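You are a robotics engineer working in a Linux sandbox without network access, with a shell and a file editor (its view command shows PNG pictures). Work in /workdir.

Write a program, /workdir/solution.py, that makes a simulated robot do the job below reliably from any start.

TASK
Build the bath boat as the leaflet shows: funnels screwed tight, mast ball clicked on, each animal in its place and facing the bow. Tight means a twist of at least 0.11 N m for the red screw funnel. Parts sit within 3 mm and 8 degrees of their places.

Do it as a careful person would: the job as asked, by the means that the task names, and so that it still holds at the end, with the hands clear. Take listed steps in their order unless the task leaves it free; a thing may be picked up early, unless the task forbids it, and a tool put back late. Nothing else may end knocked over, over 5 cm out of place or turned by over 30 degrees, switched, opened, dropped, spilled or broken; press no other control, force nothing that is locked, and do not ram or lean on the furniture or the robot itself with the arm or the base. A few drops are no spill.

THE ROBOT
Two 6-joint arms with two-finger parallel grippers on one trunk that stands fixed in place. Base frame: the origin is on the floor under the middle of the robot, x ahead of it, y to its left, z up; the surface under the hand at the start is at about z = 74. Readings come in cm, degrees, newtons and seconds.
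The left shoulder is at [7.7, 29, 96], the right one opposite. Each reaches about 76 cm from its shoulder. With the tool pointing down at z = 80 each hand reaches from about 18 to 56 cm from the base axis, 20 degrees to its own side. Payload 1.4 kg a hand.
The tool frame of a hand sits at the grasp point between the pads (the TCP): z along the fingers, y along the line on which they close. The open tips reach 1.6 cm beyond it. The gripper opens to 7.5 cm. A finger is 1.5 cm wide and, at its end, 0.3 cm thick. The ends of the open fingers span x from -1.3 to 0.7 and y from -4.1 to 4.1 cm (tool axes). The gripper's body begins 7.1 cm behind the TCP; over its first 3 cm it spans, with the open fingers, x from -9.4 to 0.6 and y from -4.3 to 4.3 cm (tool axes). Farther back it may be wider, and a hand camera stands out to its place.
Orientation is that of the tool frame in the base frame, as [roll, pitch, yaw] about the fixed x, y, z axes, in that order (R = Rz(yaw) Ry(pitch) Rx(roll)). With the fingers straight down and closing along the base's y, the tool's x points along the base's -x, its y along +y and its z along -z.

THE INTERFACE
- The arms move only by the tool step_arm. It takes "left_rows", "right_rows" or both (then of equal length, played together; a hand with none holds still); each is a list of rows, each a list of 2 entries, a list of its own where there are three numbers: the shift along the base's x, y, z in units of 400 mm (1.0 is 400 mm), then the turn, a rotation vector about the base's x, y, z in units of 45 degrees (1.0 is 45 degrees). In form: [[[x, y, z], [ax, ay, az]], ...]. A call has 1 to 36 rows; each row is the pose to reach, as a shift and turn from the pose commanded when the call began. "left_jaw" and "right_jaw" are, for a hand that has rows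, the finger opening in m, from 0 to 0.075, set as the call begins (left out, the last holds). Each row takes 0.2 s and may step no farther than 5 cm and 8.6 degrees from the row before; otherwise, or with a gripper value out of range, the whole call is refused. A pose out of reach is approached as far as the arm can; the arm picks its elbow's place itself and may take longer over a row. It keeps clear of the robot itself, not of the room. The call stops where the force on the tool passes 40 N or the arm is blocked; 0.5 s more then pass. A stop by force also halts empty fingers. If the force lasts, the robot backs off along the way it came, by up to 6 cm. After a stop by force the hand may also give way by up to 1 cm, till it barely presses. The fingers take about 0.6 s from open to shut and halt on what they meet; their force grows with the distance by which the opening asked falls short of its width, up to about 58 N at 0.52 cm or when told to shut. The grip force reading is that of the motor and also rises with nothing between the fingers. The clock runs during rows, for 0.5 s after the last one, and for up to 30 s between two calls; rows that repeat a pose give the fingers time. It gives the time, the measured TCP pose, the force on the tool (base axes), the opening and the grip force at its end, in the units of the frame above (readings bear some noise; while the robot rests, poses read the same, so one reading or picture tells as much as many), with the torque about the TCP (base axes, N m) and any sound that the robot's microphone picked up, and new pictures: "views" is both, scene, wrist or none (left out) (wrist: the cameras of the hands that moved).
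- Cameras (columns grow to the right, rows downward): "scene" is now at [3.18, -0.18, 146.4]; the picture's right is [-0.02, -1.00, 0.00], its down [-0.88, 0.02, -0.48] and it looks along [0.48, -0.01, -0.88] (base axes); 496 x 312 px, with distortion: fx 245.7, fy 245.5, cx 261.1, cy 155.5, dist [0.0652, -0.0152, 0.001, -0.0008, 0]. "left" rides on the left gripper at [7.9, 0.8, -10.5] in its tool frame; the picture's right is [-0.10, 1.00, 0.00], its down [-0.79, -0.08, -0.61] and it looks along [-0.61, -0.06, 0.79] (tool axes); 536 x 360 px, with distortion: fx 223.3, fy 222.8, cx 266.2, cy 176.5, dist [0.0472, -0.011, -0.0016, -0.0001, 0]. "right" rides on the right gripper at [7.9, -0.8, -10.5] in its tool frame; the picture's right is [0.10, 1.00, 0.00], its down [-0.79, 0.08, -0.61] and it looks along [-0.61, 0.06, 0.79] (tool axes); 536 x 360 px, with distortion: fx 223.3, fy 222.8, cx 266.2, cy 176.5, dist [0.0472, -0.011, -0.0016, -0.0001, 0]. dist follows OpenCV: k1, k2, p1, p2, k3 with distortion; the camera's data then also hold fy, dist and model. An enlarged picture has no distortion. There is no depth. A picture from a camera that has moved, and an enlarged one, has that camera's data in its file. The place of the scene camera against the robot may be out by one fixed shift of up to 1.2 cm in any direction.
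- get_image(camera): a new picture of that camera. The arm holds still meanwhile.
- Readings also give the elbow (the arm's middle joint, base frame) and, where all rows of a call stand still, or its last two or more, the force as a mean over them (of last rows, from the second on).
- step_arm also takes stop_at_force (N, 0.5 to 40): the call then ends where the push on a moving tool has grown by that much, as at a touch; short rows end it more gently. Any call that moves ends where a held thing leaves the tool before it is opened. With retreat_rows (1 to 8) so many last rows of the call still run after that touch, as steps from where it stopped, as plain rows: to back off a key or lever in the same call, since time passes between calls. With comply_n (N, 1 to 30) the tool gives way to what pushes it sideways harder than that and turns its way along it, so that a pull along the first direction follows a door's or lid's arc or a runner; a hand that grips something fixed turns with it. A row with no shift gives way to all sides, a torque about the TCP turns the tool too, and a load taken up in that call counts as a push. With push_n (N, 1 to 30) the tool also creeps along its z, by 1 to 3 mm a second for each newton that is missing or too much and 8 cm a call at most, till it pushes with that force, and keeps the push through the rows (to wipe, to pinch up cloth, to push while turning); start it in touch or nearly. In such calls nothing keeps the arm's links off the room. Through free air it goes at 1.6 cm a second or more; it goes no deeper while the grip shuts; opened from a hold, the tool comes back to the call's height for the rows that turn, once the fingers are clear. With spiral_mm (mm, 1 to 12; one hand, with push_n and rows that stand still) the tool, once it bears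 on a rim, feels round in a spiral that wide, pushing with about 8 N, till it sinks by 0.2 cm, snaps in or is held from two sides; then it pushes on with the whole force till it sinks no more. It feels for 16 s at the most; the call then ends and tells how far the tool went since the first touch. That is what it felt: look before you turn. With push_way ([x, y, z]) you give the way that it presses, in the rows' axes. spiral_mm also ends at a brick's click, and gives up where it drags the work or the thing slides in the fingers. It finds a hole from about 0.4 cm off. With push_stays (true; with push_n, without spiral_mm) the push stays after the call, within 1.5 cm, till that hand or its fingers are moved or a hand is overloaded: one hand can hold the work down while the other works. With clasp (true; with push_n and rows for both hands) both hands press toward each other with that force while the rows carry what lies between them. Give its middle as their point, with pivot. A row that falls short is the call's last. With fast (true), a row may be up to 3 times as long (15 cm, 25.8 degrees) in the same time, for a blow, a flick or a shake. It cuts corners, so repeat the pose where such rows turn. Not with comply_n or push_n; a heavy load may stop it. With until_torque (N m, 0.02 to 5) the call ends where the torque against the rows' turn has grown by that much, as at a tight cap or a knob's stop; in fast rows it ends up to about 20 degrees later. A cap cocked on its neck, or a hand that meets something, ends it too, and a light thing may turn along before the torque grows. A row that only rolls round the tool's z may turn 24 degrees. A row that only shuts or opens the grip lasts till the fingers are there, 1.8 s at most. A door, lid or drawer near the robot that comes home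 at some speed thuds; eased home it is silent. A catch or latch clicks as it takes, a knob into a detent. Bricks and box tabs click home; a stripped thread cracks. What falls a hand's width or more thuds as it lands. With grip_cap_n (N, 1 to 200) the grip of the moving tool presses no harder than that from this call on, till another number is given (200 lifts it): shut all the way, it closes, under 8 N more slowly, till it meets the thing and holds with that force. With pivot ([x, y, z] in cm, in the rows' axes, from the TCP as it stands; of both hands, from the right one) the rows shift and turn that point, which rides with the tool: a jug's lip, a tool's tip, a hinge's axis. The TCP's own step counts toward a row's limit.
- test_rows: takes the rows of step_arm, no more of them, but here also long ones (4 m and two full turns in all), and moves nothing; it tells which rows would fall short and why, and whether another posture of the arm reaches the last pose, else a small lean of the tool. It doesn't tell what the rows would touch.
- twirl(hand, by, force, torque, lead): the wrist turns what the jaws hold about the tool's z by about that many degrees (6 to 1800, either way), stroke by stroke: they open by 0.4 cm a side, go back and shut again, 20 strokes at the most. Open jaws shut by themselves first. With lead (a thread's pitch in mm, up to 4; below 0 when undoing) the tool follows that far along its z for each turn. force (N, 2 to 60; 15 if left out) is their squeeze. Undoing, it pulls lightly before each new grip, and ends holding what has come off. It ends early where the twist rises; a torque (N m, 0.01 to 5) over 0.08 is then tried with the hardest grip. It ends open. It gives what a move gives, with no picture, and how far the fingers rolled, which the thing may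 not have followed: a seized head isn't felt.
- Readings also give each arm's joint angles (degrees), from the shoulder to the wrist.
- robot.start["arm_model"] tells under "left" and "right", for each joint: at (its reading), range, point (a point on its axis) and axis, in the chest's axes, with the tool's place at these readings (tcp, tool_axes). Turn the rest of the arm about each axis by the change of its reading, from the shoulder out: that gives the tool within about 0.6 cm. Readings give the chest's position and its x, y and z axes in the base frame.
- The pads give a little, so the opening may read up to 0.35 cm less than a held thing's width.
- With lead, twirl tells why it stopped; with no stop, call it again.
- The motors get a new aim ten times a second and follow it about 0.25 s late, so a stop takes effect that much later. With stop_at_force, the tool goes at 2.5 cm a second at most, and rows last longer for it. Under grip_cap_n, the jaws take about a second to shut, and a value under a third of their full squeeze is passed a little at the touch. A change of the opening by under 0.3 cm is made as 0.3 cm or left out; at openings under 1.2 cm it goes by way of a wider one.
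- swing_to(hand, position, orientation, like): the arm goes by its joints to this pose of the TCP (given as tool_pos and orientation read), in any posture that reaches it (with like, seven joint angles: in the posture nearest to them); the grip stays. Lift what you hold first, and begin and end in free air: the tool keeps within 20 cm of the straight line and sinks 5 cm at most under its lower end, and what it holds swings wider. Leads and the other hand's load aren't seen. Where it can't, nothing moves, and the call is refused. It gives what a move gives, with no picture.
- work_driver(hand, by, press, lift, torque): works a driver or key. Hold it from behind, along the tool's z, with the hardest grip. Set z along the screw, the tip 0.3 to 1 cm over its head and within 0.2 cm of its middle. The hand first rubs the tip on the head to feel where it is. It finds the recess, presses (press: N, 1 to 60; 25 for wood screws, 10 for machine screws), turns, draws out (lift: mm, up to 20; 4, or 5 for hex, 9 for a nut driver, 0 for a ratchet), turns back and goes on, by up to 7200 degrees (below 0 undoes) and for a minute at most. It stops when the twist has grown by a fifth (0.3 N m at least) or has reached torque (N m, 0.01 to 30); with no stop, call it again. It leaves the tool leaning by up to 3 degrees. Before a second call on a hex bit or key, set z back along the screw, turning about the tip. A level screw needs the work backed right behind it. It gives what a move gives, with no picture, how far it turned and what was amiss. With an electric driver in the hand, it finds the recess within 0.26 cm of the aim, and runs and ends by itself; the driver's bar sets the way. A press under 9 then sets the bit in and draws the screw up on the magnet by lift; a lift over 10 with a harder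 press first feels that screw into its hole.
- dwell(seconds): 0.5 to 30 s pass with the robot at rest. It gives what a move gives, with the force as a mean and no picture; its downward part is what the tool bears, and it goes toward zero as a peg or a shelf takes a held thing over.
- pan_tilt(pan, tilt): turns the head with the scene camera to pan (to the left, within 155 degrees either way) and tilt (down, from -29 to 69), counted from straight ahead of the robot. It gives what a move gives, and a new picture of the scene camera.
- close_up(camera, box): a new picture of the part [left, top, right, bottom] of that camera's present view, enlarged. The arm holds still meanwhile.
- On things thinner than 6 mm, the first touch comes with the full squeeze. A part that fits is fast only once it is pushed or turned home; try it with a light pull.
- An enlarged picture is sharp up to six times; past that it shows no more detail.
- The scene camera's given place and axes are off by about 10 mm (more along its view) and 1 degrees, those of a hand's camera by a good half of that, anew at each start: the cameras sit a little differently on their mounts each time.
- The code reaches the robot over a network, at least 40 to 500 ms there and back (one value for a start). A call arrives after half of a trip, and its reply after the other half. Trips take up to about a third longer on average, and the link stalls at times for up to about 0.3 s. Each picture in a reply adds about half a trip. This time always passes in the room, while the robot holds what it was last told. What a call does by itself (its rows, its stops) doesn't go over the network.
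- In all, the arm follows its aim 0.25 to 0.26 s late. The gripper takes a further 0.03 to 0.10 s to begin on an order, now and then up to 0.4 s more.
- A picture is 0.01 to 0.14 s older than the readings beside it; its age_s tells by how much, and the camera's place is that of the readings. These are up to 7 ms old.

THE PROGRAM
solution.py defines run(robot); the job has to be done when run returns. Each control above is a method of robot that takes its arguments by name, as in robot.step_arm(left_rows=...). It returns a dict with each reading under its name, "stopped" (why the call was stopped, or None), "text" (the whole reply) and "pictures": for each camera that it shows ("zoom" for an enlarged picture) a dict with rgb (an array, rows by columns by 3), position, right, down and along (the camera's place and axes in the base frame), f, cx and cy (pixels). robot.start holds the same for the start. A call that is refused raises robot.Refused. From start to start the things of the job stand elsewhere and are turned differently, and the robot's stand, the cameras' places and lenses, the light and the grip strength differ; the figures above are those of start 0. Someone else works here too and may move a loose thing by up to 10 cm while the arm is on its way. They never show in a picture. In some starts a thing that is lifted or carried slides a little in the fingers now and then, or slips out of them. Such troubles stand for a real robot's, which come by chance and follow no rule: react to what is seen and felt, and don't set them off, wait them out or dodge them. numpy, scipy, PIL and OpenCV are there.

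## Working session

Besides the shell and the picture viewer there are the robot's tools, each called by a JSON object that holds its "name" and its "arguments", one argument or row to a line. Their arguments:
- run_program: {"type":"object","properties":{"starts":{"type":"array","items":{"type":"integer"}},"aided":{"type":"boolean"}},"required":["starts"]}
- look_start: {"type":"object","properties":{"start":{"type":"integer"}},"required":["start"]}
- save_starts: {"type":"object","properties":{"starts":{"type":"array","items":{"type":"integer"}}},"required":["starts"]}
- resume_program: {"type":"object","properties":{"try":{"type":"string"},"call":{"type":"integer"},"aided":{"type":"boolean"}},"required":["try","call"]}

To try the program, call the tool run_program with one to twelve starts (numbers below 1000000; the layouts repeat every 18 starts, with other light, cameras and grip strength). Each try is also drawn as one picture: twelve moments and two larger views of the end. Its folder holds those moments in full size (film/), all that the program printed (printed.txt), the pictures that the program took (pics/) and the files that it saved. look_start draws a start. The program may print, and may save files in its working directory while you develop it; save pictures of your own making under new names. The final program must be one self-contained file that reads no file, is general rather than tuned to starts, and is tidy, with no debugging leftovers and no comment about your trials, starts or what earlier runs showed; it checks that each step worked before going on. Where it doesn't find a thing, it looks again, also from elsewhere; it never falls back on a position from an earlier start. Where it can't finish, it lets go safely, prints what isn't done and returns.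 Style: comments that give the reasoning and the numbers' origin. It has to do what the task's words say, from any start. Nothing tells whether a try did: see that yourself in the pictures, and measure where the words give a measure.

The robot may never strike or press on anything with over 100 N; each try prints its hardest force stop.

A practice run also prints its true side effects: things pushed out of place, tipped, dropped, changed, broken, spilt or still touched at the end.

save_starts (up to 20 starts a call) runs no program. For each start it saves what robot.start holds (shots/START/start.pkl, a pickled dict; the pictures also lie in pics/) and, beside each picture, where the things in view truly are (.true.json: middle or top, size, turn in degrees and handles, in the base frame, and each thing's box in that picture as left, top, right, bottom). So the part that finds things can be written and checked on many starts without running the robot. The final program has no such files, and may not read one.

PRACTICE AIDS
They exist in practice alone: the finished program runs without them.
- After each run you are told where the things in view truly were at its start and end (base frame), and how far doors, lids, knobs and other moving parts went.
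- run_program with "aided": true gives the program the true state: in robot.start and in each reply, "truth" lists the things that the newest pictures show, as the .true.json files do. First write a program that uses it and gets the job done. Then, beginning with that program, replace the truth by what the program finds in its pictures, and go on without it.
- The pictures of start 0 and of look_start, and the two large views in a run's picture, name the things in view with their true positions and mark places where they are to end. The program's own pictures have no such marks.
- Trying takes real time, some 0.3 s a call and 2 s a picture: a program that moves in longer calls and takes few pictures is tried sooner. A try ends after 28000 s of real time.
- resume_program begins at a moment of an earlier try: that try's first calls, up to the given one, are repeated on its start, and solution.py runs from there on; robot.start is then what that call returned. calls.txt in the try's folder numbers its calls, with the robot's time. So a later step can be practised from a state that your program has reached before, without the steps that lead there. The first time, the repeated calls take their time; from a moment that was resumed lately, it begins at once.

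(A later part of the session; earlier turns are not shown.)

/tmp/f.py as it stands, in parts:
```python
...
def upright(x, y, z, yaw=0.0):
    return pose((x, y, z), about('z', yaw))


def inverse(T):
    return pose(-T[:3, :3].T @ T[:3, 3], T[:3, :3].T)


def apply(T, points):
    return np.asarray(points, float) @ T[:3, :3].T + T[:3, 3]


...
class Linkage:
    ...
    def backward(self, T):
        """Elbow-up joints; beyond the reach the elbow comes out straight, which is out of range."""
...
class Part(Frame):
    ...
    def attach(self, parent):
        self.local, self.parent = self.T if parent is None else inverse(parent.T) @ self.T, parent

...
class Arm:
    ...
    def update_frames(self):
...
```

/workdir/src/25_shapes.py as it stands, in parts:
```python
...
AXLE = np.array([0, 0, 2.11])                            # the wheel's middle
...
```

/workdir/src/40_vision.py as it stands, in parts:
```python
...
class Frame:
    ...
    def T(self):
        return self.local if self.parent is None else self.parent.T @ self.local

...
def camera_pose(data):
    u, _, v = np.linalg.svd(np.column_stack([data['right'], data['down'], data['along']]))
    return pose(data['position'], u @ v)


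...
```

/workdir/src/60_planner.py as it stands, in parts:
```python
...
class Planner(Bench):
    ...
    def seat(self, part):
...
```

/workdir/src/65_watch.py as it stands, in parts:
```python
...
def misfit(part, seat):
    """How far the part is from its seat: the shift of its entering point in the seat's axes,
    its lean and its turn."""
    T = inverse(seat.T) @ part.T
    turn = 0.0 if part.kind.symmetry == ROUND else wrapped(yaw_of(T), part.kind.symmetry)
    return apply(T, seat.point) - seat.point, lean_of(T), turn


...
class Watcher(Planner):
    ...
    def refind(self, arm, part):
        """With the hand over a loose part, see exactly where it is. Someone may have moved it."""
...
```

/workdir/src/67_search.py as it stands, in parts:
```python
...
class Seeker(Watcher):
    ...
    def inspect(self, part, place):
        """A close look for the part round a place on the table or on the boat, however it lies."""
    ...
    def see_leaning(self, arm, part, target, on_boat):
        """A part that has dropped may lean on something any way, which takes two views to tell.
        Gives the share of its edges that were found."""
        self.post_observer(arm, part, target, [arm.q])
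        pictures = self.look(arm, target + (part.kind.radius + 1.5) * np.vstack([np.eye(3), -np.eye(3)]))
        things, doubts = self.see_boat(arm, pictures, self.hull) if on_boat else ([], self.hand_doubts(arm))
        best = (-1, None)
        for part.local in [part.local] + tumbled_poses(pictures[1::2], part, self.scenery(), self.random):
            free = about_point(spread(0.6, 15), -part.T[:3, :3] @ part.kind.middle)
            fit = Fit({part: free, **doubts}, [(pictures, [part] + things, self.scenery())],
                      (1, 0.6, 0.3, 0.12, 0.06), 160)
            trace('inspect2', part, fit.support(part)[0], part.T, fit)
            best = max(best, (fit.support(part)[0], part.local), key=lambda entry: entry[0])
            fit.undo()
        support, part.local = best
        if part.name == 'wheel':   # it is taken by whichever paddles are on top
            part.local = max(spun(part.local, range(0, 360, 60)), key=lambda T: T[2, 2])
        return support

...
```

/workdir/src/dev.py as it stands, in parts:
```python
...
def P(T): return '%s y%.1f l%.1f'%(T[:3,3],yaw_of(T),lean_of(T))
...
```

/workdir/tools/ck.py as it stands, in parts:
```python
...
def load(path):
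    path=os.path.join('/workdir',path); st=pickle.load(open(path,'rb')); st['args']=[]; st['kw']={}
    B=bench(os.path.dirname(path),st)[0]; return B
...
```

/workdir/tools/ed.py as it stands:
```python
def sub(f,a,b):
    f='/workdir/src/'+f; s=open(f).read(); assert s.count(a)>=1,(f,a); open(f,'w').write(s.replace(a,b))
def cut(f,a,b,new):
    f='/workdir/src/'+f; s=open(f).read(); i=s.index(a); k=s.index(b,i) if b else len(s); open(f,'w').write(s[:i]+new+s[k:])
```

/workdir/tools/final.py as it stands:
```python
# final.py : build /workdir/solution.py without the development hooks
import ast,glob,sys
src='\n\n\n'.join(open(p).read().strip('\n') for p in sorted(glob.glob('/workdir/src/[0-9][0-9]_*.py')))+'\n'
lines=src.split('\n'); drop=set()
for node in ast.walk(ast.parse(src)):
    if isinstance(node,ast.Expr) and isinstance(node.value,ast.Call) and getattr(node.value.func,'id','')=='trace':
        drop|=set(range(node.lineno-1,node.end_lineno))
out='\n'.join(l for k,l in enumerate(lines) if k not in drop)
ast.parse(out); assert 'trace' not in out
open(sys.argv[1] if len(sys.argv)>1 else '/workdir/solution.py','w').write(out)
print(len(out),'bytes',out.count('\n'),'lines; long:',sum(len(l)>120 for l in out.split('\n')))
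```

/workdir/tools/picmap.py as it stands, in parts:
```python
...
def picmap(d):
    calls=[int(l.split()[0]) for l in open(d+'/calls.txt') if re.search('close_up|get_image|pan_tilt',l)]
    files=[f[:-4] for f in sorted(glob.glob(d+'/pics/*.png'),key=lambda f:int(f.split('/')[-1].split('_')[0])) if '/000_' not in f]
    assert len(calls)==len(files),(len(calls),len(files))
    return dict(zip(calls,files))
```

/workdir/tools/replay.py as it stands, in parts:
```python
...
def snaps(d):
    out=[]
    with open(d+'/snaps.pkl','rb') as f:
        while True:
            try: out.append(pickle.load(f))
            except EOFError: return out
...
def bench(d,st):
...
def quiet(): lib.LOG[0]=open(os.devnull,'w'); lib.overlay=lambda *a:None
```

```bash
cd /workdir/tools && sed -n 1,248p ../src/42_eyes.py
```

```text
class Eye:
    """One of the three cameras; frame is where it truly is."""

    def __init__(self, robot, name, frame, data):
        self.robot, self.name, self.frame = robot, name, frame
        self.balance = colour_balance(data['rgb'])
        self.lens = Picture(data, frame, self.balance)
        self.k1, self.k2 = data['dist'][:2] if data.get('dist') is not None else (0, 0)

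    def whole(self):
        return Picture(self.robot.get_image(camera=self.name)['pictures'][self.name], self.frame, self.balance)

    def zoom(self, points, margin=0.5):
        """An enlarged picture of the points and of margin (cm) around them."""
        lens = self.lens
        X = apply(inverse(self.frame.T), points)
        ideal = np.clip(lens.pixels(X) - lens.centre, -1.5 * lens.f, 1.5 * lens.f)
        r2 = np.sum(ideal ** 2, 1, keepdims=True) / lens.f ** 2
        pixels = np.clip(lens.centre + ideal * (1 + self.k1 * r2 + self.k2 * r2 ** 2), 0, lens.size)
        pad = margin * lens.f / max(np.median(X[:, 2]), 5)
        low, high = pixels.min(0) - pad, pixels.max(0) + pad
        size = lens.size * np.clip(((high - low) / lens.size).max(), 1 / 6, 1)   # sharp up to six times
        corner = np.clip((low + high - size) / 2, 0, lens.size - size)
        box = [round(float(v), 1) for v in (*corner, *(corner + size))]
        return Picture(self.robot.close_up(camera=self.name, box=box)['pictures']['zoom'], self.frame, self.balance)


class Part(Frame):
    """A part of the boat. known: its place has been seen. done: it sits on the boat."""

    def __init__(self, name, kind):
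        super().__init__(np.eye(4), shape=kind.shape)
        self.name, self.kind, self.known, self.done = name, kind, False, False
        self.support = self.home = None   # what it goes on, and its seat there
        self.slack = False   # a funnel that is on its thread, but not yet tight
        self.share = 0.0   # how well the head last saw its colours where it stands

    def attach(self, parent):
        self.local, self.parent = self.T if parent is None else inverse(parent.T) @ self.T, parent

    def points(self):
        return apply(self.T, self.kind.points)

    def doubt(self):
        """It is to be looked for anew, with less trust in what is seen here from afar."""
        self.attach(None)
        self.known = False
        self.kind.doubted.append(self.T[:2, 3].copy())


def on_table(shift, turn):
    """The doubt of something that stands flat on the table."""
    return spread((shift, shift, 0.01), (0.05, 0.05, turn))


def colour_share(picture, thing, others):
    """How much of what should be seen of the thing has its colours and stands out from the ground."""
    outline = picture.project(apply(thing.T, thing.shape.vertices))
    axes = np.linspace(np.maximum(outline.min(0) - 4, 0), np.minimum(outline.max(0) + 4, picture.size - 1), 28).T
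    grid = np.stack(np.meshgrid(*axes), -1).reshape(-1, 2)
    index, depth, paint, owner = cast(picture, [thing] + [other for other in others if other is not thing], grid)
    paints = nearest_paint(len(grid), index, depth, np.where(owner == 0, paint, PAINT['any']))
    ground = paints == PAINT['table']
    seen = ~ground & (paints != PAINT['any'])
    if seen.sum() < 8:
        return 0.0
    features = colour_features(picture.colours(grid[None])[0])
    match = paint_match(features[seen], paints[seen])
    if ground.sum() > 8:
        match *= np.clip(np.linalg.norm(features[seen] - np.median(features[ground], 0), axis=1) / 0.15, 0, 1)
    return float(match.mean())


def standing(T):
    return lean_of(T) < 20


def recognise(picture, part, others, radius, turn=180, camera_doubts=None, starts=None):
    """Seeks a loose part within radius (cm) and turn (degrees) of where it is thought to be, or
    of each of the starts. Leaves it at the best place and gives that place's merit, 0 to 1."""
    kind = part.kind
    step = 5 if kind.radius > 10 else 10 if kind.radius > 2.7 else 20
    best, results, tried = (0.0, {part: part.local}), [], []
    for part.local in starts or [part.local]:
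        half = min(turn, kind.symmetry / 2 if standing(part.T) else 180)
        yaws = np.arange(-half, half + 1, step) if half > ROUND / 2 else [0]
        results += seek(picture, part, others, radius, yaws, max(0.12, kind.radius / 35))
    for score, T in sorted(results, key=lambda result: -result[0]):
        if len(tried) == (8 if starts else 3) or tried and score < 0.75 * tried[0][0]:
            break
        if all(length(difference(T @ same, other)[3:]) > math.radians(2 * step)
               for _, other in tried for same in kind.turns):
            tried.append((score, T))
            part.local, reach = T, max(0.25, kind.radius / 18)
            doubt = on_table(1, 0.01 if kind.symmetry == ROUND else 10)
            if not standing(T):
                doubt = about_point(spread((1, 1, 0.1), (6, 6, 10)), -T[:3, :3] @ kind.middle)
            doubts = {part: doubt, **(camera_doubts or {})}
            fit = Fit(doubts, [([picture], [part], others)], (reach, reach / 2.5), 90)
            support, count = fit.support(part)
            merit = support * min(1, count / 30) * math.sqrt(colour_share(picture, part, others))
            merit *= 1 if standing(T) else 0.9   # some look the same either way up
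            best = max(best, (merit, {frame: frame.local for frame in doubts}), key=lambda entry: entry[0])
            fit.undo()
    for frame, local in best[1].items():
        frame.local = local
    return best[0]


def square_up(picture, part, others):
    """From above, only the faint edges of its square peg tell how an animal's body is turned.
    They stand out from the grain once the steps are summed along each edge."""
    start, shape, scores = part.local, part.shape, {}
    straight = shape.sharp & (np.linalg.norm(np.diff(shape.vertices[shape.edges], axis=1)[:, 0], axis=1) > 0.6)
    shifts = np.stack(np.meshgrid(*[np.arange(-4, 5)] * 2), -1).reshape(-1, 1, 2)
    for yaw in range(-45, 45, 3):
        part.local = start @ upright(0, 0, 0, yaw)
        outline = Outline(picture, part, [part] + [other for other in others if other is not part])
        members = outline.edge[:, None] == np.flatnonzero(straight)
        a, b = [np.log(picture.colours(outline.found + shifts + side * outline.normal).sum(-1) + 24)
                for side in (1.5, -1.5)]
        counts = members.sum(0)
        scores[yaw] = (np.tanh(np.abs((a - b) @ members) / (counts + 3) / 0.15) @ counts).max() / (counts.sum() + 40)
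    part.local = start @ upright(0, 0, 0, max(scores, key=scores.get))


def visible(lens, camera, points, things):
    """Which of the points a camera would see from that pose."""
    picture, X = copy.copy(lens), apply(inverse(camera), points)
    picture.frame = Frame(camera)
    index, depth, _, _ = cast(picture, things, picture.pixels(X))
    inside = ((picture.pixels(X) > 0) & (picture.pixels(X) < picture.size)).all(1)
    return inside & ~np.isin(np.arange(len(X)), index[depth < X[index, 2] - 0.3])


class Plan:
    """The table from straight above, put together from pictures; rows run along x."""

    CELL, NEAR, FAR, SIDE = 0.25, 16, 88, 64

    def __init__(self, pictures):
        self.picture = pictures[0]
        x, y = np.meshgrid(np.arange(self.NEAR, self.FAR, self.CELL), np.arange(-self.SIDE, self.SIDE, self.CELL),
                           indexing='ij')
        self.points = np.stack([x, y, np.full(x.shape, TABLE + 1)], -1)
        self.rgb, self.seen = np.zeros(x.shape + (3,), np.float32), np.zeros(x.shape, bool)
        for picture in pictures:
            pixels = picture.project(self.points)
            inside = ((pixels > 1) & (pixels < picture.size - 2)).all(-1)
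            self.rgb[inside] = picture.colours(pixels)[inside]
            self.seen |= inside
        self.table = np.median(self.rgb[self.seen], 0)
        self.features = colour_features(self.rgb)
        change = self.features - colour_features(self.table)
        self.lightness, self.chroma = change[..., 0], np.hypot(change[..., 1], change[..., 2])

    def disc(self, radius):
        return cv2.getStructuringElement(cv2.MORPH_ELLIPSE, (2 * int(radius / self.CELL) + 1,) * 2)

    def cover(self, things):
        """The cells that these things hide, or that no picture shows."""
        mask = np.zeros(self.seen.shape, np.uint8)
        for thing in things:
            pixels = self.picture.project(apply(thing.T, thing.shape.vertices))
            cells = (self.picture.on_plane(pixels, TABLE + 1)[:, 1::-1] - (-self.SIDE, self.NEAR)) / self.CELL
            cv2.fillConvexPoly(mask, cv2.convexHull(np.clip(cells, -5000, 5000).astype(np.int32)), 1)
        return (cv2.dilate(mask, self.disc(0.5)) > 0) | ~self.seen

    def closed(self, mask, radius):
        return cv2.morphologyEx(mask.astype(np.uint8), cv2.MORPH_CLOSE, self.disc(radius))

    def foreign(self, things):
        """Cells that are plainly not table; darker ones may be shadows."""
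        return self.closed(((self.lightness > 0.13) | (self.chroma > 0.08)) & ~self.cover(things), 1)

    def beyond(self, things):
        """The leaflet and the floor: foreign patches far wider than any loose part."""
        return cv2.morphologyEx(self.foreign(things), cv2.MORPH_OPEN, self.disc(7))

    def patches(self, mask, least):
        """Middles and inner radii of the patches whose inner radius is at least that (cm)."""
        depth = cv2.GaussianBlur(cv2.distanceTransform(mask, cv2.DIST_L2, 5) * self.CELL, (0, 0), 4 * least)
        peaks = np.argwhere((depth > least) & (depth == cv2.dilate(depth, self.disc(1))))
        found = []
        for cell in sorted(map(tuple, peaks), key=lambda cell: -depth[cell]):
            if all(length(self.points[cell] - point) > 1.3 * size + 1 for point, size in found):
                found.append((self.points[cell], depth[cell]))
        return found

    def spots(self, things, kinds):
        """For each patch that none of the things explains, the kinds whose size and colours it has."""
        free = ~self.cover(things)
        coloured = (self.chroma > 0.11) & free
        if min(kind.radius for kind in kinds) > 10:
            searches = [(self.closed(coloured, 1.3), 2.5, kinds)]
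        else:
            free &= self.beyond(things) == 0
            plain = np.where(free & ~coloured, self.lightness, 0)
            ground = cv2.medianBlur((plain * 200 + 128).clip(0, 255).astype(np.uint8), 55) / 200 - 0.64
            pale = free & ~coloured & (plain > ground + 0.075) & (ground < 0.08)
            searches = [(self.closed(coloured & free, 0.8), 0.33, [kind for kind in kinds if not kind.grey]),
                        (self.closed(pale, 0.8), 0.5, [kind for kind in kinds if kind.grey])]
        for mask, least, sought in searches:
            for spot, size in self.patches(mask, least):
                near = self.features[np.linalg.norm(self.points - spot, axis=-1) < max(size, 0.8)]
                yield spot, [kind for kind in sought if 0.3 * kind.girth < size < 1.6 * kind.girth + 0.4 and np.mean(
                    np.max([paint_match(near, paint) for paint in kind.paints], 0) > 0.4) > 0.3]

    def walls(self, things):
        """The leaflet as a row of upright blocks, 30 cm high; floor beside the table is none."""
        mask = self.foreign(things) & cv2.dilate(self.beyond(things), self.disc(5))
        blocks = []
        for first in range(0, mask.shape[1], 12):
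            rows = np.flatnonzero(mask[:, first:first + 12].sum(1) > 3)
            if len(rows) and self.points[rows[0], first, 0] > 45:
                x, y = self.points[rows[0], first, :2]
                blocks.append((x + 10, y + 1.5, 1, 0, TABLE + 30, 10.5, 1.5, 0))
        return np.array(blocks, np.float32).reshape(-1, 8)


def survey(eye, parts, scenery):
    """Finds the parts whose places aren't known, the two large ones first. Gives the plan."""
    plan = Plan([eye.zoom([(x, y, TABLE) for x in (Plan.NEAR, Plan.FAR) for y in (-2 * side, side * Plan.SIDE)])
                 for side in (1, -1)])
    for large in (True, False):
        wanted = [part for part in parts if not part.known and (part.kind.radius > 10) == large]
        others = scenery + [part for part in parts if part.known]
        candidates = []
        sample = {part.kind: part for part in wanted}
        for spot, kinds in plan.spots(others, list(sample)) if wanted else []:
            picture = eye.zoom([spot], 22 if large else 11) if kinds else None
            for kind in kinds:
                part = sample[kind]
                at = picture.on_plane(picture.project(spot), TABLE + kind.bulk)
                part.parent, part.local = None, upright(at[0], at[1], TABLE)
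                merit = recognise(picture, part, others, 1.5 + kind.radius / 3)
                merit -= 0.25 * sum(length(part.T[:2, 3] - place) < 3 for place in kind.doubted)
                candidates.append((merit, part.name, part.local, colour_share(picture, part, others)))
        taken = []
        for merit, name, T, share in sorted(candidates, key=lambda candidate: -candidate[0]):
            part = next((part for part in wanted if part.name == name and not part.known), None)
            # The large two can't be mistaken, but fit badly as long as the camera isn't calibrated.
            if part and merit > (0.15 if large else 0.4) and all(
                    length(T[:3, 3] - other.T[:3, 3]) > other.kind.girth + 1 for other in taken):
                part.local, part.known, part.share = T, True, share
                taken.append(part)
        trace('survey', candidates, parts, plan)
    return plan
```

```bash
cd /workdir/tools && cat > t54.py <<'E'
from replay import *
import time
quiet()
d='/workdir/runs/037_start'+sys.argv[1]
for st in snaps(d):
    if st['what']!='confirm' or st.get('observer') is None: continue
    B,args,kw=bench(d,st); arm,part,seat=args
    if part.name in('hull','deck','roof'): continue
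    B.post_observer=lambda *a:None
    true=seat.T.copy(); on_boat=seat.support is not None
    part.attach(None); part.known=False; target=apply(true,part.kind.middle)+[.5,-.5,.3]
    part.local=upright(target[0]+2,target[1],74,40)
    t=time.time()
    try: s=B.see_leaning(arm,part,target,on_boat)
    except Trouble as e: print(part.name,e); continue
    print(st['n'],part.name,on_boat,'%.2f'%s,(apply(part.T,part.kind.middle)-apply(true,part.kind.middle)).round(1),'lean %.0f turn %.0f'%misfit(part,seat)[1:],'%.0fs'%(time.time()-t),flush=True)
    # a part that isn't there
    B,args,kw=bench(d,st); arm,part,seat=args; B.post_observer=lambda *a:None; part.local=seat.local
    name={'wheel':'funnel','cabin':'pennant','mast':'lion head','buoy':'ball','pennant':'giraffe head','giraffe body':'pennant','lion body':'lion head','fox body':'fox head'}.get(part.name)
    other=next((p for p in B.parts if p.name==name and not p.done),None)
    if other:
        other.known=False; other.local=upright(target[0],target[1],true[2,3],40)
        s=B.see_leaning(arm,other,target,on_boat); print('    absent',other.name,'%.2f'%s,flush=True)
E
(timeout 560 python t54.py 70 > /tmp/a70.txt 2>&1 &) ; timeout 560 python t54.py 72 > /tmp/a72.txt 2>&1; sleep 5; cat /tmp/a70.txt /tmp/a72.txt | cut -c1-200
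```

```text
251 wheel True 0.77 [-0.1  0.1  0.1] lean 0 turn -0 25s
    absent funnel 0.06
305 ballast True 0.58 [ 0.  -0.2  0.2] lean 67 turn -7 10s
387 cabin True 0.24 [-0.2  0.4  0.1] lean 131 turn 12 11s
    absent pennant 0.00
846 mast True 0.62 [ 0.3  0.4 -1.5] lean 4 turn 0 12s
    absent lion head 0.28
885 buoy True 0.00 [ 2.5 -0.5 -6.5] lean 1 turn 0 0s
    absent ball 0.15
925 buoy True 0.73 [ 3.4 -1.8 -2.9] lean 123 turn 0 8s
    absent ball 0.71
965 pennant True 0.29 [-0.3 -1.7 -0.7] lean 99 turn 155 10s
    absent giraffe head 0.11
1154 giraffe body True 0.86 [-0.  -0.1  0. ] lean 0 turn 0 11s
1182 lion body False 0.79 [0.  0.2 0.1] lean 0 turn -0 6s
    absent lion head 0.15
1221 lion body True 0.63 [-0. -0. -0.] lean 0 turn 3 12s
    absent lion head 0.22
1262 fox body True 0.68 [ 0.   0.1 -0. ] lean 0 turn -1 13s
    absent fox head 0.42
1300 giraffe head True 0.75 [-0.  0.  0.] lean 1 turn 1 22s
1328 lion head False 0.47 [ 0.4 -0.2  0.1] lean 27 turn -10 18s
1367 lion head True 0.64 [ 0.   0.1 -0. ] lean 1 turn 0 21s
1400 fox head False 0.59 [ 1.2 -0.7  0.1] lean 1 turn -180 14s
208 wheel True 0.77 [ 0.1 -0.   0.1] lean 15 turn -0 24s
    absent funnel 0.00
277 ballast True 0.69 [ 0.1  0.  -0. ] lean 89 turn -0 9s
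797 mast True 0.91 [ 0.  -0.2  0.1] lean 0 turn 0 12s
    absent lion head 0.21
837 buoy True 0.87 [ 0.1 -0.  -0.1] lean 0 turn 0 10s
    absent ball 0.12
877 buoy True 0.00 [ 2.5 -0.5 -7.7] lean 1 turn 0 0s
    absent ball 0.18
917 pennant True 0.95 [-0.1 -0.   0. ] lean 0 turn 0 10s
    absent giraffe head 0.11
1021 giraffe body True 0.84 [-0.1 -0.  -0. ] lean 0 turn -1 12s
1050 lion body False 0.82 [ 0.2 -0.1  0.1] lean 0 turn -1 6s
    absent lion head 0.22
1090 lion body True 0.68 [ 0. -0.  0.] lean 0 turn 0 12s
    absent lion head 0.31
1131 fox body True 0.73 [0.1 0.1 0. ] lean 1 turn 0 14s
    absent fox head 0.30
1170 giraffe head True 0.73 [-0.   0.1  0. ] lean 1 turn -0 24s
1199 lion head False 0.63 [0.1 0.  0.1] lean 0 turn 0 18s
1237 lion head True 0.35 [ 0.5  1.1 -0. ] lean 14 turn 179 20s
1266 fox head False 0.60 [-0.1 -1.3  0. ] lean 0 turn -179 12s
1306 fox head True 0.55 [-0.2  1.2  0. ] lean 2 turn 180 19s
```

```bash
cd /workdir/tools && cat > t55.py <<'E'
from replay import *
import time
d='/workdir/runs/037_start76'
S=snaps(d)
st=[s for s in S if s['n']<=301][-1]
m=picmap(d)
def setq(B,n):
    data=json.load(open(m[n]+'.json')); side='left' if 'left' in m[n] else 'right'; a=B.arms[side=='right']
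    a.q=a.linkage.backward(camera_pose(data)@inverse(a.nominal_mount)); a.target=a.q.copy(); a.opening=6.4; a.update_frames(); return a
for n,place in((312,[35.98,15.04,74]),(327,[34.94,16.5,74]),(351,[31.68,13.24,77.13])):
    B,args,kw=bench(d,st); w=next(p for p in B.parts if p.name=='wheel')
    for a in B.arms: a.held=None
    w.attach(None); w.known=False; B.observer=None
    arm=setq(B,n+3); B.robot.n=n-1; B.look_from_above=lambda *a:arm
    def po(arm,part,target,q):
        print('target',target); B.observer=setq(B,n+5); B.robot.n=n+2
    B.post_observer=po
    t=time.time(); s=B.inspect(w,np.array(place,float))
    print('RESULT',n,s,apply(w.T,AXLE),lib.P(w.T),time.time()-t)
    # then the close look before the grip, on the same picture
    B.robot.n=n-1; B.observer=None
    try: B.refind(arm,w); print(lib.P(w.T))
    except Trouble as e: print(e)
E
python t55.py 2>&1 | cut -c1-300 | grep -v inspect2
```

```text
 312    0 inspect wheel [35.98 15.04 74.  ] 0.22 [33.66 13.09 75.07] y-40.4 l0.0
Traceback (most recent call last):
  File "/workdir/tools/t55.py", line 18, in <module>
    t=time.time(); s=B.inspect(w,np.array(place,float))
                     ~~~~~~~~~^^^^^^^^^^^^^^^^^^^^^^^^^
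  File "/workdir/src/67_search.py", line 108, in inspect
    targets += [apply(part.T, kind.middle)] * (merit > 0.2)
               ~~~~~~~~~~~~~~~~~~~~~~~~~~~~~^~~~~~~~~~~~~~~
TypeError: can't multiply sequence by non-int of type 'numpy.bool'
```

```bash
cd /workdir/tools && python - <<'E'
from ed import *
sub('67_search.py','''            targets += [apply(part.T, kind.middle)] * (merit > 0.2)
''','''            if merit > 0.2:
                targets.append(apply(part.T, kind.middle))
''')
E
grep -n "\] \* (" ../src/[0-9]*.py | cut -c1-200; grep -n "def length" -A2 ../src/10_geom.py; python t55.py 2>&1 | cut -c1-300 | grep -v inspect2
```

```text
../src/20_mesh.py:61:        bands = [paint] * (len(rings) - 1) if isinstance(paint, str) else list(paint)
../src/25_shapes.py:175:    s = Shape().loft(rings, ['any'] + ['black'] * (len(rings) - 2))
../src/40_vision.py:162:        points = ends[edge, 0] + share[:, None] * (ends[edge, 1] - ends[edge, 0])
../src/40_vision.py:199:        beside = self.normal[:, None, ::-1] * (1, -1)
../src/50_room.py:57:    forearm = joints[:, 2:3] + np.array([0.25, 0.5, 0.75])[:, None] * (joints[:, 1:2] - joints[:, 2:3])
../src/60_planner.py:209:                                       (-102, -96, -90, -84, -78), [self.deck] * (not self.hull.done))
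../src/65_watch.py:60:        return [arm] + [self.observer] * (self.observer is not None)
../src/65_watch.py:153:            guesses += [(0.2, swing, 0) for swing in (14, -14, 30, -30)] * (part.name != 'ball')
../src/65_watch.py:154:            guesses += [(0, 0, 22), (0, 0, -22)] * (part.kind.symmetry != ROUND)
../src/65_watch.py:232:            best = max(best, (fit.support(part)[0] * (0.7 if sunk else 1), part.local), key=lambda entry: entry[0])
../src/65_watch.py:265:            part.local = shifted(seat.T, (part.T - seat.T)[:3, 3] * (1, 1, 0))
../src/67_search.py:102:            starts += [raised(seat.T, height) for height in (0, seat.entry)] * (length((seat.T[:3, 3] - place)[:2]) < 4)
../src/70_handling.py:56:        stays = pose(miss[:3, 3] * (1, 0, 1), rotation(rotation_vector(miss[:3, :3]) * (0, 1, 0)))
112:def length(v):
113-    return float(np.linalg.norm(v))
114-
 312    0 inspect wheel [35.98 15.04 74.  ] 0.22 [33.66 13.09 75.07] y-40.4 l0.0
target [33.02 12.15 75.5 ]
RESULT 312 True [34.32 14.32 79.27] [33.44 13.35 77.61] y-76.8 l38.2 17.355794429779053
 312    0 refind wheel 0.69 [-0.13  0.03 -0.03] [ 0.1  0.3 -0.1] 38.34
[33.31 13.38 77.59] y-76.8 l38.3
 327    0 inspect wheel [34.94 16.5  74.  ] 0.15 [33.78 14.58 75.07] y-108.2 l0.0
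target [35.73 15.28 75.5 ]
RESULT 327 True [34.26 14.28 79.11] [33.4  13.31 77.44] y-76.9 l37.8 18.391905546188354
 327    0 refind wheel 0.77 [-0.05  0.01 -0.  ] [0.2 0.2 0.2] 37.76
[33.34 13.32 77.44] y-76.6 l37.8
 351    0 inspect wheel [31.68 13.24 77.13] 0.11 [34.89 13.97 75.07] y-91.2 l0.0
target [34.78 14.57 78.63]
 357    0 see boat [0.53 0.52]
RESULT 351 True [34.06 14.27 79.2 ] [33.19 13.3  77.53] y-76.6 l38.0 23.652437686920166
 351    0 refind wheel 0.56 [ 0.1   0.01 -0.01] [-0.1 -0.5 -0.3] 37.73
[33.3  13.31 77.52] y-77.1 l37.7
```

```bash
cd /workdir/tools && python - <<'E'
from ed import *
sub('67_search.py','(part.kind.radius + 1.5) * np.vstack','(part.kind.radius + 2.5) * np.vstack')
E
cd .. && tools/go.sh '{}' && python tools/final.py /tmp/final.py && python tools/lint.py /tmp/final.py; rm -rf backup/src_038; cp -r src backup/src_038; cat tools/sum.sh; df -h /workdir | tail -1
```

```text
163113 bytes 3146 lines; long: 0
attrs never read []
consts []
#!/bin/bash
# sum.sh RUN : one-line-per-step summary of all starts of a run
for d in /workdir/runs/$1_*; do echo "## $d"; python - $d <<'P'
import sys,re
L=open(sys.argv[1]+'/log.txt').read().split('\n'); out=[]; cur=None
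for l in L:
    w=l.split()
    if '=====' in l: cur=[' '.join(w[4:]),0,0,[]]; out.append(cur)
    elif cur is None: continue
    elif len(w)>2 and w[2]=='try': cur[1]+=1
    elif len(w)>2 and w[2]=='stopover': cur[2]+=1
    elif 'TROUBLE' in l or 'FAILED' in l and 0 or 'Error' in l or 'REPLY' in l: cur[3].append('@'+w[0]+' '+' '.join(w[3:] if 'Error' not in l else w)[:90])
print('; '.join('%s%s%s%s'%(n,' t%d'%t if t>1 else '',' s%d'%s if s else '',' '+str(e) if e else '') for n,t,s,e in out if t>1 or s or e), '| last:',out[-1][0] if out else '',L[-2] if len(L)>1 else '')
P
done
/dev/vda        252G   21G   61G  25% /
```

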